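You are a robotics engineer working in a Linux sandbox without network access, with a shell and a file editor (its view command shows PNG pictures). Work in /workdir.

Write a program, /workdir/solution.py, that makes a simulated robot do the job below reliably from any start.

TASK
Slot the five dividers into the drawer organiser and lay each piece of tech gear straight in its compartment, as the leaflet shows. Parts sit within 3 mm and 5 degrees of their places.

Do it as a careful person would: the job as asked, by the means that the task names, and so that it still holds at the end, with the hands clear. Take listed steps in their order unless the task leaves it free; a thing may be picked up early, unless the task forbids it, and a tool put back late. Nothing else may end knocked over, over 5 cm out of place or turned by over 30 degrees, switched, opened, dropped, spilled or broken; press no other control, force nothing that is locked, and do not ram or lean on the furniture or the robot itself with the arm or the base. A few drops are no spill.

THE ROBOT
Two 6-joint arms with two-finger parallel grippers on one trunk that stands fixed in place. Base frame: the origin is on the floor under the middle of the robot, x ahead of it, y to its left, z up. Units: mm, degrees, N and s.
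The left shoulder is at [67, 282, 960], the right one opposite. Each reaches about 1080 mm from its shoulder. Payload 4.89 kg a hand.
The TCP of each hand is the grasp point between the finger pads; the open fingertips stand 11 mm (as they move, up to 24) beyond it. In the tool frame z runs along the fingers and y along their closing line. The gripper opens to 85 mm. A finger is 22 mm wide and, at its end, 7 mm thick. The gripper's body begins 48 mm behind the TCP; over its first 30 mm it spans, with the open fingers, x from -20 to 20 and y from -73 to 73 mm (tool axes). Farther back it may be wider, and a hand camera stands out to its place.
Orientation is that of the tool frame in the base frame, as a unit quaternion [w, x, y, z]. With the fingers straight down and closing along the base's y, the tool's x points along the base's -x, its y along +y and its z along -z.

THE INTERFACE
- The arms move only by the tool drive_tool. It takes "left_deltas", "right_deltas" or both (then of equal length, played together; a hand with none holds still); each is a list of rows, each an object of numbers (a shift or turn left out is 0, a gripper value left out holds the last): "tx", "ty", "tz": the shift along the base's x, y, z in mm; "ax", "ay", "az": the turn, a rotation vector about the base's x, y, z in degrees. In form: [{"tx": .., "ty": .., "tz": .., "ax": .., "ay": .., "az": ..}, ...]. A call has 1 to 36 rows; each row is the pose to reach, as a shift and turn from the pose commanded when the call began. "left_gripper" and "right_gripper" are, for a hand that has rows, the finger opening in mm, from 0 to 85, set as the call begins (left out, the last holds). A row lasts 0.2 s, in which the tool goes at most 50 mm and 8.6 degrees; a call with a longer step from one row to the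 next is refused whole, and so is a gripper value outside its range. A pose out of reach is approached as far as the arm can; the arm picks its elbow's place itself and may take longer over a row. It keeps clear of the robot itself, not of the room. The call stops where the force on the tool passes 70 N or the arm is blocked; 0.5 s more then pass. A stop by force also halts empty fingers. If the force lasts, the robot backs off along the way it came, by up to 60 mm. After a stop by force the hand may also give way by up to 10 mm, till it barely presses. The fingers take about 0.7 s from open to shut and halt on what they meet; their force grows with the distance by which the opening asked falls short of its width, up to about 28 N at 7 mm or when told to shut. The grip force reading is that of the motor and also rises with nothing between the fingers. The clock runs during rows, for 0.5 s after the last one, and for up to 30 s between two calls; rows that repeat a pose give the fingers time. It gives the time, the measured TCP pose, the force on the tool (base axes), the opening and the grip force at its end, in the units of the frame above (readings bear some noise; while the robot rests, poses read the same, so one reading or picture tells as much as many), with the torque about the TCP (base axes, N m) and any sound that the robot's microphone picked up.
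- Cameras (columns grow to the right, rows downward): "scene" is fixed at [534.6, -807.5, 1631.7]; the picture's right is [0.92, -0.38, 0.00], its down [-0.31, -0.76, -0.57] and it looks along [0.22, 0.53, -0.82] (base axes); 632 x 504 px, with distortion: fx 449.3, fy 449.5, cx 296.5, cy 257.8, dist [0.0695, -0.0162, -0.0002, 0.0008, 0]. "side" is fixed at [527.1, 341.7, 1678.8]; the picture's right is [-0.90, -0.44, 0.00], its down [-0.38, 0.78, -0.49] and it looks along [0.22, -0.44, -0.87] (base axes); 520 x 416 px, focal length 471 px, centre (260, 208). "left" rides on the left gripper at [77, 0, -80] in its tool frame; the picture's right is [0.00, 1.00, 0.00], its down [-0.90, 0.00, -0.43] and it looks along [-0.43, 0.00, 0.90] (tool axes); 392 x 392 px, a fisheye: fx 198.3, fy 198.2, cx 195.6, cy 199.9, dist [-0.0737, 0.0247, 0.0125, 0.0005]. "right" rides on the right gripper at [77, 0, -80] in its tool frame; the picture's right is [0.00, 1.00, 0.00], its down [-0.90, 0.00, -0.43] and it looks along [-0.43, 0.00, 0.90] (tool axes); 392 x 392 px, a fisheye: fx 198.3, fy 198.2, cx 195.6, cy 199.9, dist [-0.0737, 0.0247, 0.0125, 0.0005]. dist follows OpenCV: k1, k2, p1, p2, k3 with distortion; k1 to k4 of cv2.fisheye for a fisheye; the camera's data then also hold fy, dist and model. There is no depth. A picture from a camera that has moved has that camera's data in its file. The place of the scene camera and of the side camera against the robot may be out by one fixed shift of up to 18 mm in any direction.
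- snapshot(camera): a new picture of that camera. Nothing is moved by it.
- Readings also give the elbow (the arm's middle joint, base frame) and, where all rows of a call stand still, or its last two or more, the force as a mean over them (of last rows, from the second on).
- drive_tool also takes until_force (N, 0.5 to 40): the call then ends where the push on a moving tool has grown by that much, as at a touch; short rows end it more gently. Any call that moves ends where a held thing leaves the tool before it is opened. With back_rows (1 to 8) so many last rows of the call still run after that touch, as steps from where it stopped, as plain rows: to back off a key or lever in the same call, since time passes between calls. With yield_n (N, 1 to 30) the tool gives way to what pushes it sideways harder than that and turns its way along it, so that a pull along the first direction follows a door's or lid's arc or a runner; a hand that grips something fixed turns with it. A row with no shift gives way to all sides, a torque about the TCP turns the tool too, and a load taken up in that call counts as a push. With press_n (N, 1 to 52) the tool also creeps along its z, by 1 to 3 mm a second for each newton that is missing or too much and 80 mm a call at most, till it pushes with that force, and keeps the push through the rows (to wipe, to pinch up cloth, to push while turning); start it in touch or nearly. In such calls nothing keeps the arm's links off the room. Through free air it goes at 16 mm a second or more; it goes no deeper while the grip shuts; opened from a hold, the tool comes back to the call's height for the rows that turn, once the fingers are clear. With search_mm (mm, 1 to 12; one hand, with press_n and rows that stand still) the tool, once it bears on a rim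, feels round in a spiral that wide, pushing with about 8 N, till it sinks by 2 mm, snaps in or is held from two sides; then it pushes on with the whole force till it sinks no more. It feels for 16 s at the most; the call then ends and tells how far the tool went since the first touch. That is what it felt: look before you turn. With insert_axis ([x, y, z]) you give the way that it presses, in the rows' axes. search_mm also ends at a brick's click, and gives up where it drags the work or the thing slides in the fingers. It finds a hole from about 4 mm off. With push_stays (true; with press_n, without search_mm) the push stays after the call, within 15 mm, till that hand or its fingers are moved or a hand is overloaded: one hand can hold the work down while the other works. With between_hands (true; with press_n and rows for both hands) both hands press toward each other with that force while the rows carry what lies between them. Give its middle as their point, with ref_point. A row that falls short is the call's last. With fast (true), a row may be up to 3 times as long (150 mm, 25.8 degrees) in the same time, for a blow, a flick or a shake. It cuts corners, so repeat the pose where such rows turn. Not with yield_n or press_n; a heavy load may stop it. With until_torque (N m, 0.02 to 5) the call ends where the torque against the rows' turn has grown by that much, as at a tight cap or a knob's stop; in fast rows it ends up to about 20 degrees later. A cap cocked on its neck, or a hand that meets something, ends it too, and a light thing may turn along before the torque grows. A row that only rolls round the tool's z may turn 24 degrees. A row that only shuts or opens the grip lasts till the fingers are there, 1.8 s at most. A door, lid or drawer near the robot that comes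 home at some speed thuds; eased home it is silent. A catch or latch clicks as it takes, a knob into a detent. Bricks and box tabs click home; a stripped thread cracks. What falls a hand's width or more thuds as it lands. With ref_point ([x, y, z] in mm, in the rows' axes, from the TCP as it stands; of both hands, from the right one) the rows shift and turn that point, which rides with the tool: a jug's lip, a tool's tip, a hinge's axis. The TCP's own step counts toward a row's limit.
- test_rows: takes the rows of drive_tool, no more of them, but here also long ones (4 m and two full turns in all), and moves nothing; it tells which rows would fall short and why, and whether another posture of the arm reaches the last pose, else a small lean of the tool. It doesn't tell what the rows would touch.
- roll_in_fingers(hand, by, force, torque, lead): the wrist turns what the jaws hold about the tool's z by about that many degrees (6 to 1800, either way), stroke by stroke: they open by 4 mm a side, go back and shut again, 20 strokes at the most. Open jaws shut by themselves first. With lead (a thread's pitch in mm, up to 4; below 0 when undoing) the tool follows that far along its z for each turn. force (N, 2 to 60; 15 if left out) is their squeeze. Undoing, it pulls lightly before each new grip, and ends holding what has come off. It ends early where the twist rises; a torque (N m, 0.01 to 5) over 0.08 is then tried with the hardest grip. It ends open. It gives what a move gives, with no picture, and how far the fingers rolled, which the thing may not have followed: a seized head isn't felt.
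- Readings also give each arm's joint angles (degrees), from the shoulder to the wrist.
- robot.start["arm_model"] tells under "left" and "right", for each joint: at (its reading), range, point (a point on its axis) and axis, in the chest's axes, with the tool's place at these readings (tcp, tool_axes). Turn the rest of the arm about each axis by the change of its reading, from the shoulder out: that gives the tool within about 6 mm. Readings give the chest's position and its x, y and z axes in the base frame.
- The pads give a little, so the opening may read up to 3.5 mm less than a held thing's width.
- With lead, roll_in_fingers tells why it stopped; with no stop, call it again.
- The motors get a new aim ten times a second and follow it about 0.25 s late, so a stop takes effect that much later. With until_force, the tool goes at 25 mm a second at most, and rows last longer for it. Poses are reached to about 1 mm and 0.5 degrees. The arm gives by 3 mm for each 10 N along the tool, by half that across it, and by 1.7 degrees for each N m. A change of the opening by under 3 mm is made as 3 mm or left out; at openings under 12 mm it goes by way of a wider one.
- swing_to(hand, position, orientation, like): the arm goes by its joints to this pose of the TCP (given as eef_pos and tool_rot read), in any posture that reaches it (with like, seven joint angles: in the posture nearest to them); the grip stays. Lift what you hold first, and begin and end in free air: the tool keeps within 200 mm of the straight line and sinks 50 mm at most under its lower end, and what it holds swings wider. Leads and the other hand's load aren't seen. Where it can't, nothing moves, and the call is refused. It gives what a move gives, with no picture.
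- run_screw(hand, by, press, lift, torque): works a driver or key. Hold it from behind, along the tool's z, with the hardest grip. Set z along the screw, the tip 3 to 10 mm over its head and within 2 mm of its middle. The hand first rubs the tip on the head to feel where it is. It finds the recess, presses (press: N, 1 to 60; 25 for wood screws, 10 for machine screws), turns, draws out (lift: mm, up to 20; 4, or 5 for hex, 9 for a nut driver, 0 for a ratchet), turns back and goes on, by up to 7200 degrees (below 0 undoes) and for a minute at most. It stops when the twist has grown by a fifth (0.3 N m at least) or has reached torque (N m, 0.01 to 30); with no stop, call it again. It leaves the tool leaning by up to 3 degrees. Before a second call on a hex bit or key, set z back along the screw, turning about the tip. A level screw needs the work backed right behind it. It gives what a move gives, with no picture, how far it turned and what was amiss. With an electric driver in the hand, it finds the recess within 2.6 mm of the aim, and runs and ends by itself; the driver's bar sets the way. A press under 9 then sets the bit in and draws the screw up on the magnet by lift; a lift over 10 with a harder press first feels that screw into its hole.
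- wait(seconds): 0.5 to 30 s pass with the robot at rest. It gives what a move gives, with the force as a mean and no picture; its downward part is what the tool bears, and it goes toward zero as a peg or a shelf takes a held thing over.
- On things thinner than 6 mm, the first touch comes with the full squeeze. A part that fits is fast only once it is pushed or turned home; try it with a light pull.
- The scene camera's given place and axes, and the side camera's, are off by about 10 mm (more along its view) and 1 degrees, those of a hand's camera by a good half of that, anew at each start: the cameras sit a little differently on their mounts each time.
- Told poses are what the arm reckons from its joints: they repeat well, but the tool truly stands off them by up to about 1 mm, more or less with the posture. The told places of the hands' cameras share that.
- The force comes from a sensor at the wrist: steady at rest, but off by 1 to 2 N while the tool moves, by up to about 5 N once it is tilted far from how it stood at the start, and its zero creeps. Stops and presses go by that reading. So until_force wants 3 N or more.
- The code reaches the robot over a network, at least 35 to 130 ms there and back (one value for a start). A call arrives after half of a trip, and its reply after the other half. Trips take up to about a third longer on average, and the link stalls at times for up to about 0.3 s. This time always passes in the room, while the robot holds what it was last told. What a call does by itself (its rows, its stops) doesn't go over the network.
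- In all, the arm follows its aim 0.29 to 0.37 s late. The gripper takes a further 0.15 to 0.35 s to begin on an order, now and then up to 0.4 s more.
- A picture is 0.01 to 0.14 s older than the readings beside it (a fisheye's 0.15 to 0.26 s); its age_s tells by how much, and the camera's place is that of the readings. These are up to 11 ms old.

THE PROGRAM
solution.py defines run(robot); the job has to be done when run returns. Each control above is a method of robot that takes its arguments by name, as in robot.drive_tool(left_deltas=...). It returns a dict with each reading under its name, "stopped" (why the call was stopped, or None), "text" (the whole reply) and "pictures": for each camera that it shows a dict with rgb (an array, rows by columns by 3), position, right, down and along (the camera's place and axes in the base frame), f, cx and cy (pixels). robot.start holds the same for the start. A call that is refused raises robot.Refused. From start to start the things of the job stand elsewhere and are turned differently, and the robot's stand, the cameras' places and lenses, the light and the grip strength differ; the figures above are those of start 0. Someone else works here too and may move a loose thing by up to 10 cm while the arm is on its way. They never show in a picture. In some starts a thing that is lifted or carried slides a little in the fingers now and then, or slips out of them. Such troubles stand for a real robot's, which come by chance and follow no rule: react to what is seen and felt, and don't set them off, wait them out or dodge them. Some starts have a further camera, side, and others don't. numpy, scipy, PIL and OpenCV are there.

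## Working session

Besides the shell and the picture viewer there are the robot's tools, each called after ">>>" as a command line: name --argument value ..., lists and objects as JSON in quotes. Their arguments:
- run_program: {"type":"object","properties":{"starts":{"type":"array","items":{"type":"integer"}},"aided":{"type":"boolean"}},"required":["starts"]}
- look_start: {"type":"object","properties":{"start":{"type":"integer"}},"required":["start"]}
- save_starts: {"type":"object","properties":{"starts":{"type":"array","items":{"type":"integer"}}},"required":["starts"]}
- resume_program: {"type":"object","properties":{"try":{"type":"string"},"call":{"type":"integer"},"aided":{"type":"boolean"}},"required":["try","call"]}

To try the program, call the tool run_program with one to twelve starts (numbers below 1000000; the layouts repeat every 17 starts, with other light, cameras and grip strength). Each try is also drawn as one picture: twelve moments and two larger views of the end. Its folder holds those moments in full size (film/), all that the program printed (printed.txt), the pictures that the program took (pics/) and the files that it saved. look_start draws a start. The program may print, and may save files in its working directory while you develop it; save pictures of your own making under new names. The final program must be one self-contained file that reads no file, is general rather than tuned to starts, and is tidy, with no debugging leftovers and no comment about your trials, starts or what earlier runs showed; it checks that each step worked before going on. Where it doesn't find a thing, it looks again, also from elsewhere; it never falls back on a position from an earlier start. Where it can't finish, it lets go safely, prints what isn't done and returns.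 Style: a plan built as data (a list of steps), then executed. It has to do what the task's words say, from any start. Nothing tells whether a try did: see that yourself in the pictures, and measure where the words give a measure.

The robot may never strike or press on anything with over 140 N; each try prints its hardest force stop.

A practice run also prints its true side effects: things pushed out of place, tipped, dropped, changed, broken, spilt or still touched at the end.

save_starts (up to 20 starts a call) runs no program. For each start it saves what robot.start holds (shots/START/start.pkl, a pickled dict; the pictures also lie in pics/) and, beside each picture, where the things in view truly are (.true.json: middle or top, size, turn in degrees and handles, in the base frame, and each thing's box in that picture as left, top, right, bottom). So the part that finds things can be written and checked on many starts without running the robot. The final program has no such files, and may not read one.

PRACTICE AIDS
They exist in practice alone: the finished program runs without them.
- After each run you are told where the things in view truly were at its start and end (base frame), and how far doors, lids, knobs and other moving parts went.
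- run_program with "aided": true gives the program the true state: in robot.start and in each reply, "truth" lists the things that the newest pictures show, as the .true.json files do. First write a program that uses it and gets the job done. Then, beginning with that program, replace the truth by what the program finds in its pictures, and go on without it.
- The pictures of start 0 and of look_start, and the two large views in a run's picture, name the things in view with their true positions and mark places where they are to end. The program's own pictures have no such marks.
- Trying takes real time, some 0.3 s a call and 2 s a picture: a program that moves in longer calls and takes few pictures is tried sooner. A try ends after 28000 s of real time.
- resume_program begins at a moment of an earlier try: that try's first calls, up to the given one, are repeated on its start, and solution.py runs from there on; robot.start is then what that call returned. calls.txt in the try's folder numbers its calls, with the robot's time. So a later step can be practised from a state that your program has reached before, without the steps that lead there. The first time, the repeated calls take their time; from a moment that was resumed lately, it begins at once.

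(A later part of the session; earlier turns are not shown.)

```bash
cd /workdir && ls runs/019_start9/ && cat runs/019_start9/log.txt | cut -c1-220 | head -250
```

```text
calls.txt
film
film.png
log.txt
pics
printed.txt
shots.pkl
solution.py
[21] right [-2.99 -7.66 -3.33] [-0.37 -0.1   0.17] [ 735.31 -108.81  739.5 ] -0.04 0.9948895811101487
[28] rack [ 882.1 -112.1  743.5] -88.34 0.971205938398557
[28] leaflet [1000.7 -113.3  739.5] -0.14 0.683678178554605
[49]   hover [ 0.4 -0.3  0. ] 0.0 0.94
[51]   closed False [ 0.1  0.2 -0.2] 4.0 4 37.2
[55] over [ 1.4 -0.1  1.2] -0
[56]   noise [-0.18 -0.7  -0.35  0.11 -0.02  0.01] [-0.19 -0.11 34.54  0.08 -0.08  0.2 ]
[57]   noise [-0.22 -0.67 -0.36  0.1  -0.03  0.  ] [-0.19 -0.21 34.54  0.08 -0.08  0.2 ]
[58]   noise [-0.22 -0.64 -0.37  0.11 -0.03  0.01] [-0.19 -0.11 34.54  0.08 -0.08  0.2 ]
[59]   noise [-0.23 -0.65 -0.39  0.11 -0.02 -0.01] [-0.19 -0.11 34.54  0.08 -0.08  0.2 ]
[60]   noise [-0.19 -0.62 -0.32  0.1  -0.02 -0.  ] [-0.19 -0.11 34.54  0.08 -0.08  0.2 ]
[62] long divider 1 0 0 [-0.09 -0.21 33.64  0.08 -0.08  0.2 ]
[64]       28.3 [-0.09 -0.41 28.14  0.08 -0.08  0.2 ] [-0.4  0.   0. ] [-0.   -0.07  0.01]
[66] long divider 1 0.7 0 [ 0.61  0.39 33.94  0.08 -0.08  0.2 ]
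[68]       28.3 [ 0.61  0.29 28.44  0.08 -0.08  0.2 ] [ 0.6  0.1 -0.1] [-0.04  0.08 -0.  ]
[70] long divider 1 -0.7 0 [-0.99  0.29 33.54  0.08 -0.08  0.2 ]
[72]       28.3 [-0.99  0.39 28.64  0.08  0.57  0.2 ] [-0.8 -0.1  1.9] [0.02 0.25 0.03]
[74] long divider 1 1.4 0 [ 0.91 -0.21 33.94  0.08 -0.08  0.12]
[76]       28.3 [ 1.31 -0.41 28.94  0.08 -0.24  0.2 ] [0.  0.4 2.3] [-0.05 -0.26  0.01]
[78] long divider 1 -1.4 0 [-1.29 -0.11 33.84 -0.16 -0.    0.2 ]
[80]       28.3 [-1.49 -0.01 28.84 -0.24  0.41  0.2 ] [-0.   0.1  2.3] [-0.02  0.22  0.01]
[82] long divider 1 2.1 0 [ 1.31  0.19 34.14 -0.16 -0.    0.2 ]
[84]       28.3 [ 1.81  0.19 28.84  0.08 -0.24  0.2 ] [-0.1 -0.6  1. ] [ 0.09 -0.17  0.  ]
[86] long divider 1 -2.1 0 [-2.09  0.59 33.34  0.16  0.    0.2 ]
[88]       28.3 [-2.19  0.39 28.54  0.08  0.57  0.2 ] [-0.6 -0.4  1.9] [0.02 0.22 0.  ]
[90] long divider 1 0 0 [ 0.11  0.19 33.44  0.16  0.    0.2 ]
[92]       28.3 [-0.09 -0.11 28.24  0.16  0.    0.2 ] [ 0.3 -0.1 -0.5] [-0.01  0.05  0.  ]
[94]       26.5 [-0.19 -0.01 26.04  0.16  0.    0.2 ] [ 0.1 -0.2 -0.2] [0.01 0.03 0.01]
[96]       24.5 [-0.19  0.09 25.04  0.16  0.    0.2 ] [ 0.1 -0.1 -0.4] [ 0.01  0.01 -0.  ]
[98] long divider 1 0 1 [-0.09  1.49 34.14  0.16  0.    0.2 ]
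[100]       28.3 [-0.29  1.29 28.14  0.16  0.    0.2 ] [ 0.   0.  -0.1] [0.01 0.   0.01]
[102]       26.5 [-0.19  1.19 25.74  0.16  0.    0.2 ] [0.1 0.  0.3] [0.02 0.03 0.02]
[104]       24.5 [ 0.11  1.09 24.04  0.16  0.    0.04] [ 0.2 -0.1  0.4] [-0.02  0.   -0.03]
[106] long divider 1 0 -1 [ 0.01 -0.51 33.34  0.16  0.    0.2 ]
[108]       28.3 [-0.19 -1.01 28.54  0.08  0.4   0.12] [ 0.2 -0.3  1.3] [ 0.07  0.27 -0.01]
[110] long divider 1 0 2 [ 0.21  2.09 34.14  0.16  0.    0.2 ]
[112]       28.3 [ 0.11  2.19 27.54  0.16  0.    0.2 ] [-0.1  0.8  0.2] [-0.11 -0.01  0.02]
[114]       26.5 [ 0.01  1.99 26.64  0.16  0.    0.2 ] [-0.1  0.7  0.2] [-0.14 -0.03 -0.01]
[116]       24.5 [ 0.01  1.89 25.14  0.    0.    0.04] [-0.2 -1.3  2. ] [-0.21 -0.05 -0.01]
[118] long divider 1 0 -2 [-0.19 -1.71 33.84  0.16  0.    0.2 ]
[120]       28.3 [-0.19 -2.01 28.54  0.16  0.    0.2 ] [ 0.5 -0.2  0.1] [0.02 0.09 0.01]
[122]       26.5 [-0.29 -1.81 27.04  0.16  0.32  0.2 ] [-0.3  0.6  1.3] [0.04 0.16 0.03]
[124]       24.5 [-0.09 -1.31 26.14  0.16  0.49  0.2 ] [0.6 0.6 3. ] [0.06 0.2  0.08]
[126] long divider 1 0 3 [-0.49  2.79 33.64  0.08 -0.08  0.2 ]
[128]       28.3 [ 0.01  3.29 28.64  0.08 -0.08  0.2 ] [ 0.5 -0.5  0.8] [0.07 0.08 0.02]
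[130]       26.5 [ 0.31  3.49 28.04  0.08 -0.24  0.2 ] [ 0.7 -0.9  4. ] [ 0.03 -0.06  0.01]
[132] long divider 1 0 -3 [-0.59 -2.61 33.64  0.16  0.    0.12]
[134]       28.3 [ 0.01 -3.21 28.34  0.16  0.    0.12] [ 0.1 -0.5  0.3] [ 0.05 -0.04  0.  ]
[136]       26.5 [ 0.01 -3.11 27.94  0.08 -0.08  0.12] [ 0.1 -1.1  4.4] [ 0.05 -0.1   0.  ]
[138]   tray [-0.2 -0.4  0. ] -0.29 0.93
[140]   tray [-0.6 -0.6  0. ] 0.15 0.99
[140]   over [ 1.5 -0.4  0.6] -0
[142]   down [ 0.3  0.3 -0.3] 4.0
[152]   TRAY [-0.3  0.1  0. ] -0.0 1.0
[174]   hover [ 0.1 -0.6  0. ] 0.1 0.87
[176]   closed False [ 0.1 -0.   0. ] 4.0 4 37.1
[180] over [1.3 0.2 0.2] -0
[182]   tray [-0.5  0.6  0. ] -0.21 0.97
[184]   tray [-0.6  0.5  0. ] -0.15 1.0
[184]   over [1.2 0.3 1.1] -0
[186]   down [ 0.4  0.1 -0.3] 4.0
[196]   TRAY [ 0.2 -0.2  0. ] -0.05 1.0
[217]   hover [ 0.  -0.7  0. ] 0.2 0.85
[219]   closed False [-0.3 -0.2  0.1] 4.0 4 38.0
[224] over [ 1.4 -0.1  0.4] -0
[226] short divider 1 0 0 [ 0.11 -0.75 34.3   0.02 -0.24  0.32]
[228]       28.3 [ 0.11 -0.45 28.8  -0.09 -0.36  0.33] [-0.8 -0.2  3. ] [ 0.04 -0.3  -0.02]
[230] short divider 1 0.7 0 [ 0.71 -0.45 34.4  -0.09  0.1   0.33]
[232]       28.3 [ 0.61 -0.65 28.7  -0.09 -0.24  0.33] [-0.1  0.1  2.8] [-0.03 -0.18  0.01]
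[234] short divider 1 -0.7 0 [-0.49 -0.45 34.2  -0.09  0.1   0.33]
[236]       28.3 [-0.49 -0.45 29.1  -0.09 -0.13  0.33] [0.2 0.3 0.7] [-0.04 -0.06  0.  ]
[238] short divider 1 1.4 0 [ 1.61 -0.35 33.8  -0.09  0.1   0.33]
[240]       28.3 [ 1.61 -0.25 28.9  -0.09 -0.13  0.33] [0.2 0.  1.3] [-0.01 -0.04  0.01]
[242] short divider 1 -1.4 0 [-1.29 -0.45 33.7  -0.09  0.1   0.33]
[244]       28.3 [-1.09 -0.35 28.4  -0.09  0.1   0.33] [ 0.2 -0.4  0.7] [0.06 0.   0.01]
[246] short divider 1 2.1 0 [ 1.71 -0.25 33.7  -0.09  0.1   0.33]
[248]       28.3 [ 1.71 -0.25 28.9  -0.09 -0.13  0.33] [0.4 0.3 1.7] [-0.06 -0.05  0.02]
[250] short divider 1 -2.1 0 [-1.59 -0.65 33.7  -0.09  0.1   0.33]
[252]       28.3 [-1.59 -0.45 28.7  -0.09  0.1   0.33] [ 0.1 -0.2  0.3] [0.02 0.03 0.  ]
[254] short divider 1 0 0 [-0.19 -0.35 33.9  -0.09  0.1   0.33]
[256]       28.3 [ 0.01 -0.55 28.8  -0.09 -0.02  0.33] [-0.6 -0.1  1. ] [ 0.02 -0.14  0.01]
[258]       26.5 [-0.29 -0.45 27.9  -0.1  -0.36  0.22] [-0.4 -0.3  3.2] [ 0.12 -0.31 -0.02]
[260] short divider 1 0 1 [ 0.61  0.35 34.3  -0.09  0.1   0.33]
[262]       28.3 [ 0.01  0.75 28.6  -0.09 -0.02  0.33] [0.  0.1 1.2] [ 0.02 -0.09  0.02]
[264]       26.5 [ 0.21  0.75 27.6  -0.09 -0.36  0.33] [-0.7 -0.2  3.1] [ 0.03 -0.26 -0.01]
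[266] short divider 1 0 -1 [ 0.11 -1.45 34.   -0.09  0.1   0.33]
[268]       28.3 [ 0.11 -1.65 28.8  -0.09  0.33  0.33] [-0.1 -0.2  1.5] [0.03 0.11 0.  ]
[270]       26.5 [-0.49 -1.85 28.8  -0.1   0.1   0.22] [-0.  -0.3  4.3] [ 0.02  0.37 -0.01]
[272] short divider 1 0 2 [ 0.41  1.75 34.1   0.02 -0.24  0.32]
[274]       28.3 [ 0.2   1.85 28.5   0.02 -0.24  0.32] [0.1 0.2 0.2] [-0.03  0.    0.  ]
[276]       26.5 [ 0.31  1.65 27.1  -0.09 -0.36  0.33] [-0.7 -0.1  2.7] [ 0.02 -0.26 -0.01]
[278] short divider 1 0 -2 [ 0.21 -2.15 33.6  -0.09  0.1   0.33]
[280]       28.3 [ 0.11 -2.25 29.   -0.09  0.33  0.33] [-0.2  0.2  1.4] [-0.01  0.14  0.01]
[282]       26.5 [-0.19 -2.35 28.8  -0.09  0.44  0.33] [-0.3  0.4  3.9] [-0.04  0.15  0.  ]
[284] short divider 1 0 3 [ 0.4   2.75 34.2  -0.09  0.1   0.33]
[286]       28.3 [ 0.3   2.65 28.9  -0.09  0.1   0.33] [-0.5  0.8  0.1] [-0.11 -0.07  0.02]
[288]       26.5 [ 0.3   2.55 27.6  -0.09 -0.24  0.33] [-0.8  0.4  2.7] [-0.1  -0.23  0.04]
[290] short divider 1 0 -3 [ 0.21 -3.55 34.2  -0.09  0.1   0.33]
[292]       28.3 [ 0.01 -3.55 28.9  -0.09  0.44  0.33] [ 0.4 -0.1  2.2] [ 0.01  0.19 -0.  ]
[294]       26.5 [-0.29 -3.75 28.8  -0.09  0.44  0.33] [0.4 0.3 4.6] [-0.08  0.34  0.05]
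[296]   tray [ 0.6 -0.1  0. ] 0.1 0.96
[298]   tray [0.7 0.1 0. ] 0.06 0.93
[298]   over [ 0.7 -0.5  1.3] -0 tilt 1 vs 0
[300]   down [-0.4  0.1 26.7] 4.0
[301]   down [-0.1 -0.2 16.3] 4.0
[303] Traceback (most recent call last):
  File "/workdir/devrun.py", line 64, in run
    try: (main or core.run)(Spy(robot))
         ~~~~~~~~~~~~~~~~~~^^^^^^^^^^^^
  File "/workdir/exp4.py", line 36, in main
    J.set_down(th,goal); J.follow_tray(a)
    ~~~~~~~~~~^^^^^^^^^
  File "/workdir/devrun.py", line 60, in set_down
    return _set_down(job,thing,goal)
  File "/workdir/core.py", line 1519, in set_down
    raise Setback("it doesn't go all the way down")
core.Setback: it doesn't go all the way down

[303] end, cpu 7 pictures 55 t 566.7
```

```bash
cd /workdir && wc -l parts/*.py && cat parts/a_geometry.py parts/d_arm.py
```

```text
  240 parts/a_geometry.py
  198 parts/b_vision.py
  143 parts/c_things.py
  142 parts/d_arm.py
  113 parts/e_finding.py
  129 parts/e_hunting.py
  176 parts/f_grasps.py
  238 parts/g_job.py
  266 parts/h_job.py
 1645 total
"""Slots five dividers into a drawer organiser and lays twelve pieces of gear in it.

Every thing is found by fitting the edges of its known shape to pictures from the hand
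cameras, which are first calibrated on the organiser's rim. Units: mm, degrees, N.
"""
import itertools
from contextlib import suppress
from dataclasses import dataclass, replace
from functools import cached_property, lru_cache

import cv2
import numpy as np
from scipy.optimize import least_squares
from scipy.spatial import ConvexHull
from scipy.spatial.transform import Rotation

TABLE = 740.0
UP = np.array([0.0, 0.0, 1.0])
CUBE_TURNS = Rotation.create_group("O").as_matrix().round()


class Trouble(Exception):
    """A step can't be finished."""


class Setback(Trouble):
    """An attempt has failed, but another may work."""


class Moved(Setback):
    """A thing seems to have left its place while the hand came."""


# ---------------------------------------------------------------- frames and shapes

def turn(x=0.0, y=0.0, z=0.0):
    """The rotation matrix of a rotation vector in degrees."""
    return cv2.Rodrigues(np.radians(np.array([x, y, z], float)))[0]


def rotvec(matrix):
    return Rotation.from_matrix(matrix).as_rotvec(degrees=True)


def wrap(angle, period=360.0):
    return (angle + period / 2) % period - period / 2


def unit(vectors):
    return vectors / (np.linalg.norm(vectors, axis=-1, keepdims=True) + 1e-12)


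class Frame:
    """A rigid pose. Calling it carries points from its own axes into the outer ones."""

    def __init__(self, p=(0, 0, 0), R=np.eye(3)):
        self.p = np.array(p, float)
        self.R = R

    def __call__(self, points):
        return np.asarray(points, float) @ self.R.T + self.p

    def __matmul__(self, inner):
        return Frame(self(inner.p), self.R @ inner.R)

    def inverse(self):
        return Frame(-self.p @ self.R, self.R.T)

    def shifted(self, shift):
        return Frame(self.p + shift, self.R)

    def at_height(self, z):
        return Frame([*self.p[:2], z], self.R)

    @property
    def yaw(self):
        return np.degrees(np.arctan2(self.R[1, 0], self.R[0, 0]))


def flat(x, y, yaw=0.0, z=0.0):
    return Frame([x, y, z], turn(z=yaw))


def nudge(six):
    return Frame(six[:3], turn(*six[3:]))


def about(point, motion):
    """The motion with its turn made round the point."""
    return Frame(point) @ motion @ Frame(-point)


def offset(pose, goal, period=360):
    """How far (mm) and by how much turned (degrees) a pose lies from a goal, seen from above."""
    between = goal.inverse() @ pose
    return np.hypot(*between.p[:2]), abs(wrap(between.yaw, period))


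class Solid:
    """A convex body with points along its edges."""

    def __init__(self, corners, spacing=3.0):
        self.corners = np.array(corners, float)
        hull = ConvexHull(self.corners)
        self.planes = np.unique(hull.equations.round(6), axis=0)
        points, tangents, faces, lengths = [], [], [], []
        for face, (triangle, neighbours) in enumerate(zip(hull.simplices, hull.neighbors)):
            for k, other in enumerate(neighbours):
                pair = hull.equations[[face, other]]
                if other < face or pair[0, :3] @ pair[1, :3] > 0.99999:
                    continue
                a, b = self.corners[np.delete(triangle, k)]
                length = np.linalg.norm(b - a)
                count = int(np.ceil(length / spacing))
                points += [a + (b - a) * (i + 0.5) / count for i in range(count)]
                tangents += [(b - a) / length] * count
                faces += [pair] * count
                lengths += [length / count] * count
        self.points, self.tangents = np.array(points), np.array(tangents)
        self.faces, self.lengths = np.array(faces), np.array(lengths)
        self.sharp = (self.faces[:, 0, :3] * self.faces[:, 1, :3]).sum(1) < 0.3

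    def keep(self, chosen):
        """Forgets all but the chosen edge points."""
        for name in ("points", "tangents", "faces", "lengths", "sharp"):
            setattr(self, name, getattr(self, name)[chosen])

    def depth(self, points):
        """Roughly the distance from the surface, negative inside."""
        return (points @ self.planes[:, :3].T + self.planes[:, 3]).max(-1)

    def span(self, eye, points, margin=0.0):
        """Where the rays from the eye (0) through the points (1) enter and leave the body."""
        height = self.planes[:, :3] @ eye + self.planes[:, 3] - margin
        rate = (points - eye) @ self.planes[:, :3].T
        cut = -height / np.where(np.abs(rate) < 1e-9, 1e-9, rate)
        return np.where(rate <= -1e-9, cut, 0).max(-1), np.where(rate > -1e-9, cut, 9).min(-1)

    def hides(self, eye, points, margin=0.0):
        enter, leave = self.span(eye, points, margin)
        return (enter < leave) & (enter < 1)


def box(xs, ys, zs, spacing=3.0):
    return Solid(list(itertools.product(xs, ys, zs)), spacing)


def block(length, width, height, spacing=3.0):
    """A box that stands on its frame's origin."""
    return box((-length / 2, length / 2), (-width / 2, width / 2), (0, height), spacing)


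def rounded(xs, ys, zs, radius):
    """A box with rounded edges."""
    low, high = np.transpose([xs, ys, zs])
    ways = unit(np.array([w for w in itertools.product((0, 1, 2), repeat=3) if 2 in w], float))
    return Solid([np.where(side, high - radius + radius * way, low + radius - radius * way)
                  for side in itertools.product((0, 1), repeat=3) for way in ways])


def lathe(profile, y, z):
    """A round body along x; the profile lists (x, radius)."""
    angles = np.radians(np.arange(0, 360, 15))
    return Solid([(x, y + r * np.cos(a), z + r * np.sin(a)) for x, r in profile for a in angles])


def clearance(points, obstacles):
    """The least gap, up to 15 mm, between the points and a list of (solid, frame)."""
    least = 15.0
    for solid, frame in obstacles:
        local = frame.inverse()(points)
        near = ((local > solid.corners.min(0) - least) & (local < solid.corners.max(0) + least)).all(1)
        if near.any():
            least = min(least, solid.depth(local[near]).min())
    return least


@dataclass(eq=False)
class Shape:
    """Solids that move as one. bright gives colour weights by which they outshine all that lies round them."""
    solids: list
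    bright: tuple = None
    inner_edges: bool = False

    def edges(self, eye):
        """The edge points that show from the eye, their tangents, outward ways and lengths."""
        found = []
        for solid in self.solids:
            facing = solid.faces[:, :, :3] @ eye + solid.faces[:, :, 3] > 0
            keep = facing[:, 0] != facing[:, 1]
            if not self.bright:
                keep |= facing.all(1) & solid.sharp
            points = solid.points[keep]
            shows = np.ones(len(points), bool)
            for other in self.solids:
                if other is not solid:
                    enter, leave = other.span(eye, points, 0.2)
                    shows &= (enter > leave) | (self.inner_edges & (enter > 1))
            outward = solid.faces[keep][:, :, :3].sum(1)
            found.append(np.c_[points, solid.tangents[keep], outward, solid.lengths[keep]][shows])
        found = np.vstack(found)
        return found[:, :3], found[:, 3:6], found[:, 6:9], found[:, 9]


# ---------------------------------------------------------------- the hand's own shape

DOWN = np.diag([-1.0, 1.0, -1.0])
CAMERA_IN_TOOL = Frame([77, 0, -80], np.array([[0, 1, 0], [-0.903, 0, -0.429], [-0.429, 0, 0.903]]).T)


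def tool_axes(yaw, pitch=0.0, roll=0.0):
    """Fingers down, swung by pitch in the plane of the pads and by roll across it."""
    return turn(z=yaw) @ turn(x=roll) @ turn(y=-pitch) @ DOWN


def tip_length(opening):
    """How far the fingertips stand beyond the TCP."""
    return float(np.interp(opening, [0, 20, 40, 50, 60, 72, 85], [24.3, 24.1, 22.6, 21, 18.8, 15.5, 11]))


@lru_cache(maxsize=None)
def gripper_solids(opening):
    """Fingers, links, palm, wrist and the two housings at a whole-numbered opening."""
    inner, tip, knuckle = opening / 2, tip_length(opening), 63 + opening / 8.5
    finger = [(inner, tip), (inner + 7, tip), (inner + 10.5, tip - 7), (inner + 11, tip - 38), (inner, tip - 38)]
    links = [(inner, tip - 38), (inner + 25, tip - 40), (knuckle, -62), (knuckle, -90), (min(inner, 15), -90)]
    solids = [Solid([(x, side * y, z) for x in (-half, half) for y, z in outline], spacing)
              for side in (-1, 1) for outline, half, spacing in ((finger, 11, 2.5), (links, 19, 8))]
    return solids + [box((-20, 20), (-27, 27), (-90, -48), 8), box((-58, 38), (-36, 36), (-290, -83), 15),
                     box((62, 101), (-16, 16), (-116, -82), 10)]


@lru_cache(maxsize=None)
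def gripper_points(opening):
    return np.vstack([np.r_[solid.points, solid.corners] for solid in gripper_solids(opening)])


def hand_clearance(tool, opening, obstacles):
    return clearance(tool(gripper_points(round(opening))), obstacles)

# ---------------------------------------------------------------- moving an arm

def split(axes):
    """The yaw and the lean (a level rotation vector) of the tool's axes."""
    across = np.cross(-UP, axes[:, 2])
    lean = unit(across) * np.degrees(np.arctan2(np.linalg.norm(across), -axes[2, 2]))
    return Frame(R=turn(*-lean) @ axes @ DOWN).yaw, lean


class Arm:
    """One arm with its gripper and camera."""

    def __init__(self, robot, name):
        self.robot, self.name = robot, name
        self.side = 1 if name == "left" else -1
        self.mount, self.bias, self.load = Frame(), Frame(), None
        self.read(robot.start)
        self.aim, self.asked = self.pose, self.opening
        model = robot.start["arm_model"][name]
        base, shoulder, _, elbow, wrist, bend, flange = np.array(model["point"])
        normal, hand = unit(np.array(model["axis"][1])), np.array(model["tool_axes"][2])
        links = np.diff([shoulder, elbow, wrist], axis=0)
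        self.base = base + robot.start["chest position"]
        self.stretch = np.linalg.norm(np.cross(links, normal), axis=1).sum()
        self.sidestep = (bend - base) @ normal
        self.wrist_link = np.linalg.norm(np.cross(flange - bend, hand))
        self.hand_length = (model["tcp"] - bend) @ hand

    def read(self, reply):
        w, *xyz = reply[self.name + "_tool_rot"]
        self.pose = self.bias @ Frame(reply[self.name + "_eef_pos"], Rotation.from_quat([*xyz, w]).as_matrix())
        self.opening = reply[self.name + "_gripper_width"]
        self.reply = reply

    def correct(self, bias):
        """From now on, takes every pose that the arm tells as moved by the bias."""
        self.bias, self.pose, self.aim, self.base = bias, bias @ self.pose, bias @ self.aim, bias(self.base)

    def twist(self):
        """The torque on the resting tool, less the noise that it shares with the force."""
        twists = []
        for _ in range(2):
            self.drive([self.aim] * 5)
            torque, force, mean = (np.array(self.reply[f"{self.name}_{key}"]) for key in ("wrist_torque", "force", "mean force"))
            twists.append(torque + np.cross(0.15 * self.pose.R[:, 2], force - mean))
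        return np.mean(twists, axis=0)

    def outline(self):
        """Points all over the hand and what it holds, in the tool's axes."""
        hand = gripper_points(round(self.opening))
        return np.r_[hand, self.load] if self.load is not None else hand

    def posture(self, pose):
        """The heading of the arm, the length it has to spare, and the wrist's roll for a pose."""
        wrist = pose.p - self.hand_length * pose.R[:, 2] - self.base
        heading = np.arctan2(wrist[1], wrist[0]) - np.arcsin(self.sidestep / np.hypot(*wrist[:2]))
        normal = np.array([-np.sin(heading), np.cos(heading), 0])
        link = unit(np.cross(pose.R[:, 2], normal))
        spare = self.stretch - np.linalg.norm(wrist - self.wrist_link * link - self.sidestep * normal)
        return np.degrees(heading), spare, np.degrees(np.arccos(np.clip(-link @ pose.R[:, 0], -1, 1)))

    def reaches(self, *poses):
        return all(spare > 5 and roll < 166 for _, spare, roll in map(self.posture, poses))

    def within(self, pose):
        """The pose, drawn towards the arm's base as far as its reach demands."""
        back = unit((self.base - pose.p) * [1, 1, 0])
        while self.posture(pose)[1] < 8:
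            pose = pose.shifted(4 * back)
        return pose

    def viewpoint(self, spot, height, yaw):
        """The upright pose that has the camera at this height over the spot."""
        return self.within(Frame(spot + height * UP, tool_axes(yaw)) @ Frame(-CAMERA_IN_TOOL.p))

    def line(self, start, goal, speed=1.0):
        """The poses of the rows from start to goal; the wrist rolls the way that its range allows."""
        (yaw0, lean0), (yaw1, lean1) = split(start.R), split(goal.R)
        heading0, heading1 = self.posture(start)[0], self.posture(goal)[0]
        yaw0, yaw1 = heading0 + wrap(yaw0 - heading0), heading1 + wrap(yaw1 - heading1)
        swing = np.hypot(yaw1 - yaw0, np.linalg.norm(lean1 - lean0))
        count = int(np.ceil(max(np.linalg.norm(goal.p - start.p) / 40, swing / 6.5, 1e-3) / speed))
        return [Frame(start.p + f * (goal.p - start.p),
                      turn(*lean0 + f * (lean1 - lean0)) @ turn(z=yaw0 + f * (yaw1 - yaw0)) @ DOWN)
                for f in np.arange(1, count + 1) / count]

    def drive(self, poses, opening=None, **options):
        """Runs one call through the poses. Gives the reason if it stopped early."""
        steps = [np.array([pose.p - self.aim.p, rotvec(pose.R @ self.aim.R.T)]) @ self.bias.R for pose in poses]
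        rows = [dict(zip(("tx", "ty", "tz", "ax", "ay", "az"), step.ravel().tolist())) for step in steps]
        if opening is not None:
            options[self.name + "_gripper"] = self.asked = float(np.clip(opening, 0, 85))
        reply = self.robot.drive_tool(**{self.name + "_deltas": rows}, **options)
        self.read(reply)
        start, goal, stopped = self.aim, poses[-1], reply["stopped"]
        lost = self.load is not None and (self.opening < self.asked + 1.5 or "left the tool" in (stopped or ""))
        if stopped and "row's line" in stopped:
            way = unit(goal.p - start.p)
            self.aim = start.shifted(way * ((self.pose.p - start.p) @ way))
        elif stopped or not self.reaches(goal) and np.linalg.norm(self.pose.p - goal.p) > 3:
            self.aim = self.pose
        else:
            self.aim = goal
        if lost:
            self.load = None
            raise Setback("it slipped out of the fingers")
        return stopped

    def move(self, *goals, speed=1.0, opening=None, rest=2):
        """Goes through the goals in straight lines and comes to rest. Gives the reason of a stop."""
        poses = []
        for goal in goals:
            poses += self.line(poses[-1] if poses else self.aim, goal, speed)
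        for first in range(0, len(poses), 22):
            last = first + 22 >= len(poses)
            stopped = self.drive(poses[first:first + 22] + poses[-1:] * (rest * last), opening)
            opening = None
            if stopped:
                return stopped
        return None

    def go(self, *goals, **options):
        """A move through free air."""
        stopped = self.move(*goals, **options)
        if stopped:
            raise Setback(f"the {self.name} arm was stopped: {stopped}")

    def feel(self, goal, force):
        """Goes slowly towards the goal till the push has grown by force. Tells whether it stopped."""
        return bool(self.drive(self.line(self.aim, goal, 0.07)[:36], until_force=force))

    def set_fingers(self, opening):
        self.drive([self.aim] * 6, opening)

    def withdraw(self, opening, distance=50):
        """Lets go and backs off along the fingers."""
        self.load = None
        self.set_fingers(opening)
        self.move(self.within(self.aim @ Frame([0, 0, -distance])), speed=0.3)

    def look(self, tray):
        return View(self.robot.snapshot(camera=self.name)["pictures"][self.name], self, tray)
```

```bash
cd /workdir && cat parts/g_job.py
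```

```text
# ---------------------------------------------------------------- what is where

CRUISE = 56         # the hand and its load travel at least this high over the table

# A view is (x, y, height, yaw) of the camera, in some frame on the table.
TRAY_VIEWS = [(0, 0, 320, -75), (-60, 0, 330, 0), (0, 0, 320, 75)]
CALIBRATION_VIEWS = [(20, 0, 250, -150), TRAY_VIEWS[0], (0, -110, 230, 0), (-20, 110, 230, 0), *TRAY_VIEWS[1:], (20, 0, 250, 150)]
RACK_VIEWS = [(160, -40, 230, 150), (110, 60, 230, 0), (130, -120, 200, 0)]
SURVEY_VIEWS = [(0, 330, 290, 90), (160, 330, 290, 90), (60, 330, 290, 0)]
SECOND_SURVEY_VIEWS = [(-40, 280, 240, 0), (-20, 430, 240, 0), (130, 420, 240, 60), (190, 290, 240, 120)]
HUNT_VIEWS = [(-20, 90, 225, -90), (0, 0, 260, 0), (-90, 0, 225, 0), (-20, -90, 225, 90), (50, 0, 225, 120)]


class Table:
    """What is known of the things on the table, and the steps that find it out."""

    def __init__(self, robot):
        self.right, self.left = self.arms = Arm(robot, "right"), Arm(robot, "left")
        self.dividers, self.gear = dividers(), gear()
        self.tray = self.rack = self.leaflet = self.busy = None
        self.sightings = []

    def known(self, but=None):
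        return [thing for thing in self.dividers + self.gear if thing.pose and thing is not but]

    def in_tray(self, pose):
        return TRAY.solids[0].depth(self.tray.inverse()(pose.p) * [1, 1, 0]) < 0.1

    def scene(self, but):
        """All that is in the way of a hand that moves one thing. Nothing is known of the table beyond the gear."""
        fixed = ((TRAY_WALLS, self.tray), (RACK_PARTS, self.rack), ([LEAFLET_STAND], self.leaflet))
        edge = min([thing.pose.p[1] for thing in self.known()] + [self.tray.p[1] - 400])
        return Scene([(solid, frame) for solids, frame in fixed for solid in solids]
                     + [(thing.bulk, thing.pose) for thing in self.known(but)],
                     [(solid, self.tray) for solid in GROUNDS] + [(RACK_PARTS[1], self.rack)],
                     [(box((0, 2000), (-300, -60), (0, 130), 1000), flat(0, edge, 0, TABLE))])

    def discount(self, views, but):
        for view in views:
            view.discount([(Shape(TRAY_WALLS), self.tray), (Shape(RACK_PARTS), self.rack)]
                          + [(thing.shape, thing.pose) for thing in self.known(but)])

    # ---- getting about

    def use(self, arm):
        """Parks the other arm, so that this one has the table to itself."""
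        if self.busy is not arm:
            self.park(self.left if arm is self.right else self.right)
            self.busy = arm

    def park(self, arm):
        self.travel(arm, Frame([500, arm.side * 500, TABLE + 250], tool_axes(0)), 120)

    def travel(self, arm, goal, height=CRUISE, **options):
        """Rises, crosses the table, round the leaflet if need be, and comes down to the goal."""
        def raised(pose):
            return arm.within(pose.shifted(max(0, top - pose(outline)[:, 2].min()) * UP))

        top = max([TABLE + height] + [thing.pose(thing.skin)[:, 2].max() + 10 for thing in self.known()])
        outline, speed = arm.outline(), 1 if arm.load is None else 0.7
        route = [raised(arm.aim), raised(goal)]
        leaflet = [(LEAFLET_STAND, self.leaflet)] if self.leaflet else []
        if any(clearance(pose(outline), leaflet) < 12 for pose in arm.line(*route)[:-1]):
            lane = self.leaflet.p[0] - 200
            route[1:1] = [pose.shifted([min(0, lane - pose.p[0]), 0, 0]) for pose in route]
        crossing = [raised(pose) for start, end in zip(route, route[1:]) for pose in arm.line(start, end, 0.99 * speed)]
        arm.go(route[0], route[0], *crossing, route[-1], goal, **options)

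    def views(self, arm, origin, places):
        """The pictures from a list of views, or from as near to them as the arm gets."""
        self.use(arm)
        views = []
        for x, y, height, yaw in places:
            spot, yaw = origin([x, y, 0]), origin.yaw + yaw
            heading = arm.posture(arm.viewpoint(spot, height, yaw))[0]
            pose = arm.viewpoint(spot, height, heading + np.clip(wrap(yaw - heading), -160, 160))
            self.travel(arm, pose, opening=85 if arm.load is None else None)
            views.append(arm.look(self.tray))
        return views

    # ---- finding the organiser and the rack

    def find_tray(self, arm):
        """Roughly where the organiser stands."""
        origin = Frame(self.tray.p if self.tray else (730, -160, TABLE))
        for x, y in ((-50, 0), (-50, -100), (-50, 100), (-110, 0)):
            view, = self.views(arm, origin, [(x, y, 320, 0)])
            guess = search(TRAY, [view], origin @ flat(x + 50, y), (104, 168), 8, range(-24, 25, 3), range(-27, 28, 9))
            camera = view.camera.inverse()
            if align(TRAY, [view], lambda x: [camera @ guess @ nudge(x)], (9, 9, 9, 2, 2, 2), (6, 4, 3, 2))[1] > 0.65:
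                return guess.at_height(origin.p[2])
        raise Trouble("the organiser wasn't found")

    def feel_floor(self, arm, tray):
        """The organiser's frame, at the height at which the shut fingers feel its floor."""
        over = Frame(tray([-50, 110 * arm.side, 90]), tool_axes(0))
        arm.go(arm.within(over.shifted(70 * UP)), over, over.shifted(-35 * UP), opening=0)
        for _ in range(3):
            felt = arm.feel(over.shifted(-78 * UP), 4)
            level = arm.pose.p[2] - tip_length(0) - FLOOR
            if felt and abs(level - TABLE) < 4:
                arm.go(over, rest=0)
                return tray.at_height(level)
        raise Trouble("the organiser's floor wasn't felt")

    def take_bearings(self, arm):
        """Calibrates the hand's camera on the organiser's rim, and makes both arms agree on where that stands."""
        for _ in range(3):
            TAG("calibrate")
            guess = self.feel_floor(arm, self.find_tray(arm))
            heading = arm.posture(Frame(guess.p, DOWN))[0]
            views = self.views(arm, guess, [(x, y + 30 * arm.side, z, heading + yaw) for x, y, z, yaw in CALIBRATION_VIEWS])
            mount, tray, share = calibrate(TRAY, views, guess)
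            LOG(arm.name, mount.p.round(2), rotvec(mount.R).round(2), tray.p.round(2), round(tray.yaw, 2), share)
            if share > 0.8:
                arm.mount, self.tray = mount, self.tray or tray
                if offset(tray, self.tray)[0] < 5:
                    return arm.correct(self.tray @ tray.inverse())
                self.follow_tray(self.right)
        raise Trouble(f"the {arm.name} camera couldn't be calibrated")

    def follow_tray(self, arm):
        """Finds the organiser anew, and gives the motion that it and all in it have made."""
        TAG("tray")
        guess = self.find_tray(arm)
        views = self.views(arm, guess, TRAY_VIEWS)
        tray, share = settle(TRAY, views, search(TRAY, views, guess, 30, 3, range(-4, 5)), (4, 3, 2, 1.5, 1.5))
        LOG("  TRAY", (self.tray.inverse() @ tray).p.round(1), round((self.tray.inverse() @ tray).yaw, 2), round(share, 2))
        if share < 0.6:
            raise Setback("the organiser wasn't seen clearly")
        motion = tray @ self.tray.inverse()
        for thing in self.known():
            if self.in_tray(thing.pose):
                thing.pose = motion @ thing.pose
        self.tray = tray
        return motion

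    def tray_in(self, views):
        """Where the views show the organiser, or None if that isn't where it was."""
        tray, share = settle(TRAY, views, self.tray, (4, 3, 2, 1.5))
        LOG("  tray", (self.tray.inverse() @ tray).p.round(1), round((self.tray.inverse() @ tray).yaw, 2), round(share, 2))
        shift, angle = offset(tray, self.tray)
        return tray if share > 0.6 and shift < 2.5 and angle < 0.8 else None

    def find_rack(self):
        """Finds the dividers in their rack, and the leaflet behind it."""
        TAG("rack")
        views = []
        for aside in (0, -80, 80):
            origin = self.tray @ flat(-abs(aside) / 2, aside)
            views += self.views(self.right, origin, RACK_VIEWS)
            guess = search(RACK, views, origin @ flat(160, 0, -90, FLOOR), (32 + abs(aside), 130), 4, range(-12, 13, 2))
            self.rack, share = settle(RACK, views, guess, (4, 3, 2, 1.5))
            LOG("rack", self.rack.p.round(1), round(self.rack.yaw, 2), share)
            if share > 0.75:
                break
        else:
            raise Trouble("the rack wasn't found")
        for k, divider in enumerate(self.dividers):
            divider.pose = self.rack @ flat(0, RACK_PITCH * k)
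        screens = [(divider.bulk, divider.pose) for divider in self.dividers]
        guess = search(LEAFLET, views, flat(990, self.tray.p[1], 0, self.tray.p[2]), (40, 150), 5, (-3, 0, 3), screens=screens)
        self.leaflet, share = settle(LEAFLET, views, guess, (6, 4, 3, 2), screens)
        LOG("leaflet", self.leaflet.p.round(1), round(self.leaflet.yaw, 2), share)

    # ---- finding the loose things

    def survey(self, arm, places):
        """Looks on the arm's side of the organiser for the gear, unless all is found."""
        if not all(thing.pose for thing in self.gear):
            TAG("survey")
            views = self.views(arm, self.tray, [(x, y * arm.side, z, yaw * arm.side) for x, y, z, yaw in places])
            self.sightings += candidates(self.gear, views, self.tray([110, arm.side * 370, 0]), (270, 210))
            poses = assign(self.sightings)
            for thing in self.gear:
                thing.pose, thing.last = poses.get(thing), self.tray.p
            LOG("survey", [thing.name for thing in self.gear if not thing.pose], [ERR(thing, thing.pose, 3) for thing in poses])

    def sight(self, thing, grasp):
        """Looks straight down on a piece of gear that stands on the table."""
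        TAG("top " + thing.name)
        arm, before = grasp.arm, thing.pose
        yaw, heading = split((before @ grasp.take).R)[0], arm.posture(before @ grasp.take)[0]
        if np.linalg.norm((arm.viewpoint(before.p, 170, yaw) @ CAMERA_IN_TOOL).p[:2] - before.p[:2]) > 15:
            yaw = heading + np.copysign(140, wrap(yaw - heading))
        view, = self.views(arm, Frame(before.p), [(0, 0, 170, yaw)])
        pose, belief = pinpoint(thing, [view], before, 12, range(-9, 10, 3))
        LOG("  sight", (before.inverse() @ pose).p.round(1), round((before.inverse() @ pose).yaw, 1), round(belief, 2), round(colour_fill(thing, [view], pose), 2), "truth", ERR(thing, pose))
        NOTE(pose=(pose.p, pose.R))
        if belief < 0.45:
            raise Setback("it isn't where it was")
        thing.pose = pose
        if thing.face is None:
            thing.face = np.multiply(*top_pattern(thing, view, pose))

    def inspect(self, thing, arm):
        """Measures how a thing lies in the organiser, against the rim in the same pictures."""
        aside = 45 * bool(thing.crest)
        for _ in range(2):
            TAG("check " + thing.name)
            origin = thing.pose if thing.crest else flat(*thing.pose.p[:2], -20 * arm.side, thing.pose.p[2])
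            views = self.views(arm, origin, [(0, -side * aside, 175, side * 85) for side in (-1, 1)])
            tray = self.tray_in(views)
            if tray:
                break
            self.follow_tray(arm)
        guess = (tray or self.tray) @ self.tray.inverse() @ thing.pose
        if thing.crest:
            pose, belief = settle(thing.crest, views, guess, (3, 2, 1.5))
        else:
            pose, belief = pinpoint(thing, views, guess, 6, (-4, 0, 4), self.scene(thing).obstacles)
        NOTE(pose=(guess.p, guess.R))
        pose = thing.pose @ guess.inverse() @ pose
        LOG("  check", (self.tray @ thing.place).inverse()(pose.p).round(1), round(wrap(pose.yaw - (self.tray @ thing.place).yaw, thing.period), 1), round(belief, 2), "truth", MISS(thing))
        if belief < 0.45:
            raise Setback("it doesn't lie as it was put")
        thing.pose = pose

    def hunt(self, thing):
        """Finds a thing in whatever attitude it lies, looking first where it was last."""
        spots = [self.tray([x, y, 0]) for x in (-30, 170) for y in range(-450, 451, 180)]
        for spot in [np.r_[thing.last[:2], self.tray.p[2]], *sorted(spots, key=lambda spot: np.linalg.norm(spot - thing.last))]:
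            arm = min(self.arms, key=lambda arm: np.linalg.norm(arm.base - spot))
            TAG("lost " + thing.name)
            views = self.views(arm, Frame([min(spot[0], self.leaflet.p[0] - 90), *spot[1:]]), HUNT_VIEWS)
            NOTE(at=(spot, np.eye(3)), world=[(t.name, t.pose.p, t.pose.R) for t in self.known()], rack=(self.rack.p, self.rack.R), leaflet=(self.leaflet.p, self.leaflet.R))
            if np.linalg.norm(spot - self.tray.p) < 260 and not self.tray_in(views):
                self.follow_tray(arm)
            self.discount(views, thing)
            guesses = divider_guesses(thing, views, spot, 108) if thing.crest else \
                rummage(thing.shape, thing.size, thing.tint, views, spot, 108)
            pose, merit = best_pose(thing, views, guesses, self.scene(thing))
            LOG("  hunt", spot.round(), "->", self.tray.inverse()(pose(thing.middle)).round(1), pose.R[2].round(2), round(pose.yaw), "merit", round(merit, 2), "truth", ERR(thing, pose))
            if merit > 0.7:
                thing.pose = pose
                return
        raise Trouble("it wasn't found")
```

```bash
cd /workdir && cat parts/h_job.py
```

```text
# ---------------------------------------------------------------- the job

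ATTEMPTS = 12


class Job(Table):
    """The steps that move things."""
    held = None     # the grasp by which the busy arm holds its load

    # ---- choosing the next move

    def free_spots(self, scene):
        """The roomiest spot on the table on each side of the organiser."""
        def merit(spot):
            return min(np.linalg.norm(edges - spot.p[:2], axis=1).min(), 110) - np.linalg.norm(spot.p - self.tray.p) / 20

        edges = np.vstack([frame(solid.points)[:, :2] for solid, frame in scene.obstacles])
        return [max((flat(x, self.tray.p[1] + side * y, 0, self.tray.p[2]) for x in range(680, 861, 15) for y in range(240, 391, 15)), key=merit)
                for side in (-1, 1)]

    def rests(self, thing, scene, turns):
        """The poses on the free spots, turned in these ways, in which the thing lies firmly and has room."""
        poses = [spot @ Frame(np.abs(axes[2]) @ thing.size / 2 * UP - axes @ thing.middle, axes)
                 for spot in self.free_spots(scene) for axes in turns if np.abs(axes[2]) @ thing.size < 45]
        return [pose for pose in poses if clearance(pose(thing.skin), scene.obstacles) > 8]

    def anywhere(self, thing, scene):
        """(cost, pose) for every way to lay the thing down on the table; a divider lies flat there."""
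        turns = [axes for axes in CUBE_TURNS if not thing.crest or axes[2, 1]]
        return sorted(((2 - 2 * pose.R[2, 2], pose) for pose in self.rests(thing, scene, turns)), key=lambda goal: goal[0])

    def choose(self, thing):
        """The best move towards the thing's place: straight there, by way of the table or the other hand, or None."""
        def cheapest(moves):
            return min(filter(None, moves), key=lambda move: move.cost, default=None)

        def carry(thing, grasps, goals):
            return cheapest(best_carry(arm, thing, grasps, goals, scene) for arm in self.arms)

        scene, upright = self.scene(thing), upright_grasps(thing)
        home = [(0, self.tray @ thing.place @ flat(0, 0, yaw)) for yaw in range(0, 360, thing.period)]
        move, goals = carry(thing, upright, home), home
        if not thing.crest and (not move or move.cost > 4):
            rests = self.rests(thing, scene, [turn(z=yaw) for yaw in range(0, 360, 90)])
            onwards = [(carry(replace(thing, pose=pose), upright, home), pose) for pose in rests]
            goals = sorted(((onward.cost + 2.5, pose) for onward, pose in onwards if onward), key=lambda goal: goal[0])
            move = cheapest([move, carry(thing, upright, goals)])
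        if move and (thing.upright or move.cost < 12):
            return move
        lying, spot = lying_grasps(thing), self.tray([0, 290, 0])
        exchanges = [best_exchange(giver, taker, thing, lying, goals, scene, spot) for giver, taker in (self.arms, self.arms[::-1])]
        return cheapest(exchanges) or move or carry(thing, lying, self.anywhere(thing, scene))

    # ---- handling one thing

    def grip(self, thing, grasp, tool):
        """Goes in along the fingers and closes them on the thing."""
        arm = grasp.arm
        met = arm.feel(tool, 5) and arm.feel(tool, 5) and np.linalg.norm(arm.pose.p - tool.p) > 2
        if not met:
            arm.set_fingers(max(0, grasp.width - (4.5 if thing.soft else 10)))
        LOG("  closed", met, (arm.pose.p - tool.p).round(1), arm.opening, round(grasp.width, 1), arm.reply[arm.name + "_finger_force"])
        if met or not max(2, grasp.width - 4) < arm.opening < grasp.width + 3.5:
            thing.failures += (tool,)
            arm.withdraw(grasp.opening)
            raise Setback("the fingers met something" if met else "the fingers didn't close on it")
        arm.load, self.held = grasp.hold.inverse()(thing.bulk.points), grasp

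    def pick(self, thing, grasp, wary):
        """Lifts the thing; if wary, only after a last look has shown it still in its place."""
        arm, tool = grasp.arm, thing.pose @ grasp.take
        self.use(arm)
        self.travel(arm, arm.within(tool @ Frame([0, 0, 45 / tool.R[2, 2]])), opening=grasp.opening, rest=4)
        if wary:
            TAG("hover " + thing.name)
            pose, share = settle(thing.crest or thing.shape, [arm.look(self.tray)], thing.pose, (5, 4, 3, 2))
            LOG("  hover", (thing.pose.inverse() @ pose).p.round(1), round(offset(pose, thing.pose)[1], 1), round(share, 2))
            NOTE(pose=(thing.pose.p, thing.pose.R))
            if share < 0.45 or offset(pose, thing.pose)[0] > 5:
                raise Moved("it seems to have been moved")
        self.grip(thing, grasp, tool)
        thing.pose = None
        arm.go(arm.within(tool.shifted(30 * UP)), speed=0.3, rest=0)

    def hand_over(self, thing, move):
        first, second = move.grasps
        giver, taker, tool = first.arm, second.arm, move.meeting @ second.hold
        self.travel(giver, move.meeting @ first.hold, 100)
        try:
            self.travel(taker, tool @ Frame([0, 0, -160]), 120, opening=second.opening)
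            taker.go(tool @ Frame([0, 0, -45]))
            self.grip(thing, second, tool)
        except Setback:
            taker.withdraw(second.opening, 110)
            self.park(taker)
            raise
        giver.withdraw(first.width + 20, 140)
        self.use(taker)

    def ease_in(self, arm, tool, goal):
        """Brings a divider's ends past the rim, stepping along it away from an end that is caught there."""
        free = arm.twist()
        arm.go(tool.shifted(25 * UP), speed=0.1)
        for _ in range(10):
            twist = (arm.twist() - free) @ goal.R[:, 1]
            LOG("  twist", round(twist, 3))
            if abs(twist) < 0.06:
                break
            tool = tool.shifted(0.8 * np.sign(twist) * goal.R[:, 0])
            arm.go(tool.shifted(25 * UP))
        return tool

    def set_down(self, thing, goal):
        """Lowers the thing in the hand onto the goal till it bears, and lets go."""
        arm, hold, inside = self.busy, self.held.hold, self.in_tray(goal)
        self.travel(arm, (goal @ hold).shifted(50 * UP))
        TAG("over " + thing.name)
        if inside and not self.tray_in([arm.look(self.tray)]):
            goal = self.follow_tray(arm) @ goal
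            if leaving(self.held, arm, goal, self.scene(thing)) == np.inf:
                raise Setback("the organiser has been moved out of reach")
            self.travel(arm, (goal @ hold).shifted(50 * UP))
        LOG("  over", inside and ERR(thing, arm.pose @ hold.inverse()))
        tool = goal @ hold
        arm.go(tool.shifted(36 * UP))
        if thing.crest and inside:
            tool = self.ease_in(arm, tool, goal)
        for _ in range(2):
            arm.feel(tool.shifted(-5 * UP), 6 if thing.crest else 4)
            height = arm.pose.p[2] - tool.p[2]
            LOG("  down", (arm.pose.p - tool.p).round(1), arm.opening)
            if height < 2.5:
                break
        seated = height < (2.5 if thing.crest else 9)
        if seated or thing.crest or not inside:
            arm.withdraw(max(self.held.width, arm.opening) + 3.5)
        if not seated:
            raise Setback("it doesn't go all the way down")
        thing.pose, thing.last = goal if goal.R[2, 2] > 0.99 else None, goal.p

    def rake(self, thing):
        """Draws a thing that the fingers can't get round to the middle of the room that it has."""
        def run(way):
            return next((d for d in range(1, 60) if clearance(skin + d * way, scene.obstacles) < min(gap, 0) - 0.3), 60)

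        scene, skin = self.scene(thing), thing.pose(thing.skin)
        gap, axes = clearance(skin, scene.obstacles), turn(z=(thing.pose @ thing.lying(thing.pose)[0]).yaw)
        shifts = [way * (run(way) - run(-way)) / 2 for way in (axes[:, 1], axes[:, 0])]
        for shift, arm in itertools.product(shifts, self.arms):
            tool = np.linalg.norm(shift) > 1.2 and rake_pose(arm, thing, shift, 0, scene)
            if tool:
                LOG("  rake", arm.name, shift.round(1), tool.p.round(1))
                self.use(arm)
                self.travel(arm, tool.shifted(10 * UP), opening=0, rest=4)
                arm.feel(tool.shifted(-4 * UP), 3)
                arm.go(arm.aim.shifted(-1.2 * UP), rest=0)
                arm.go(arm.aim.shifted(shift), speed=0.05)
                arm.withdraw(0)
                thing.pose, thing.last = None, thing.pose.p
                return
        raise Trouble("no way to take it was found")

    def advance(self, thing, wary):
        """Makes one move that brings the thing nearer to its place."""
        move = self.choose(thing)
        standing = move and thing.upright and not self.in_tray(thing.pose)
        if standing and not thing.crest:
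            self.sight(thing, move.grasps[0])
            move = self.choose(thing)
        if not move:
            return self.rake(thing)
        LOG(thing.name, [(g.arm.name, float(round(g.opening, 1)), np.round(np.hstack(split((pose @ g.take).R))).tolist(), g.take.p.round(1).tolist()) for g, pose in zip(move.grasps, (thing.pose, move.goal))], "cost", round(move.cost, 1), "to", self.tray.inverse()(move.goal.p).round(), move.goal.R[2].round(1))
        self.pick(thing, move.grasps[0], wary and standing)
        if move.meeting:
            self.hand_over(thing, move)
        self.set_down(thing, move.goal)
        if self.in_tray(move.goal):
            self.inspect(thing, self.busy)

    def recover(self, thing):
        """After a setback: lays on the table what is still held, lifts the hand and forgets how the thing lies."""
        arm, scene = self.busy, self.scene(thing)
        if arm.load is not None:
            with suppress(Setback):
                costs = [(cost + leaving(self.held, arm, goal, scene), goal) for cost, goal in self.anywhere(thing, scene)]
                cost, goal = min(costs, key=lambda way: way[0], default=(np.inf, None))
                if cost < np.inf:
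                    return self.set_down(thing, goal)
            self.let_go(arm)
        thing.pose, thing.last = None, thing.pose(thing.middle) if thing.pose else arm.pose.p
        arm.go(arm.within(arm.aim.at_height(max(arm.aim.p[2], TABLE + 140))))

    def let_go(self, arm):
        """Lowers what the hand holds till it bears on something, and lets go."""
        with suppress(Setback):
            if arm.load is not None:
                any(arm.feel(arm.aim.at_height(TABLE), 4) for _ in range(3))
                arm.withdraw(arm.opening + 4)

    def miss(self, thing):
        """How far the thing lies from its place, as a share of what the task allows."""
        if not thing.pose or not thing.upright or abs(thing.pose.p[2] - self.tray.p[2] - FLOOR) > 1:
            return np.inf
        shift, angle = offset(thing.pose, self.tray @ thing.place, thing.period)
        return max(shift / 3, angle / 5)

    def put_in(self, thing, check=False):
        """Moves the thing till it is seen to lie in its place; with check, it is first looked at afresh."""
        wary, enough = True, 0.9 if check or thing.crest else 0.65
        for attempt in range(ATTEMPTS):
            try:
                if not thing.pose:
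                    self.hunt(thing)
                elif check and attempt == 0 and self.in_tray(thing.pose):
                    self.inspect(thing, self.right)
                miss = self.miss(thing)
                if miss < enough:
                    return
                enough = min(enough + 0.1 * (miss < 2), 0.95)
                self.advance(thing, wary)
                wary = True
            except Setback as setback:
                print(f"{thing.name}: {setback}")
                LOG("  SETBACK", setback)
                wary = not isinstance(setback, Moved)
                self.recover(thing)
        raise Trouble("too many attempts have failed")

    def stand_back(self):
        for arm in self.arms:
            self.let_go(arm)
            with suppress(Setback):
                self.park(arm)


def plan(job):
    """The steps, each as (what it does, whether the later ones need it, method, arguments)."""
    return [
        ("calibrate the right hand", True, job.take_bearings, job.right),
        ("find the dividers", True, job.find_rack),
        ("find the gear on the right", True, job.survey, job.right, SURVEY_VIEWS),
        ("calibrate the left hand", True, job.take_bearings, job.left),
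        ("find the gear on the left", True, job.survey, job.left, SURVEY_VIEWS),
        *[("look again for missing gear", False, job.survey, arm, SECOND_SURVEY_VIEWS) for arm in job.arms[::-1]],
        *[(f"slot in {thing.name}", True, job.put_in, thing) for thing in job.dividers],
        *[(f"lay in the {thing.name}", False, job.put_in, thing) for thing in job.gear],
        *[(f"check the {thing.name}", False, job.put_in, thing, True) for thing in job.gear],
    ]


def run(robot):
    job = Job(robot)
    for what, needed, step, *arguments in plan(job):
        try:
            step(*arguments)
        except (Trouble, robot.Refused) as trouble:
            print(f"Couldn't {what}: {trouble}")
            LOG("  GAVE UP", what, trouble)
            if needed:
                break
            job.stand_back()
    job.stand_back()
    undone = [thing.name for thing in job.dividers + job.gear if job.miss(thing) > 1]
    print("Not in place: " + ", ".join(undone) if undone else "All is in place.")
```

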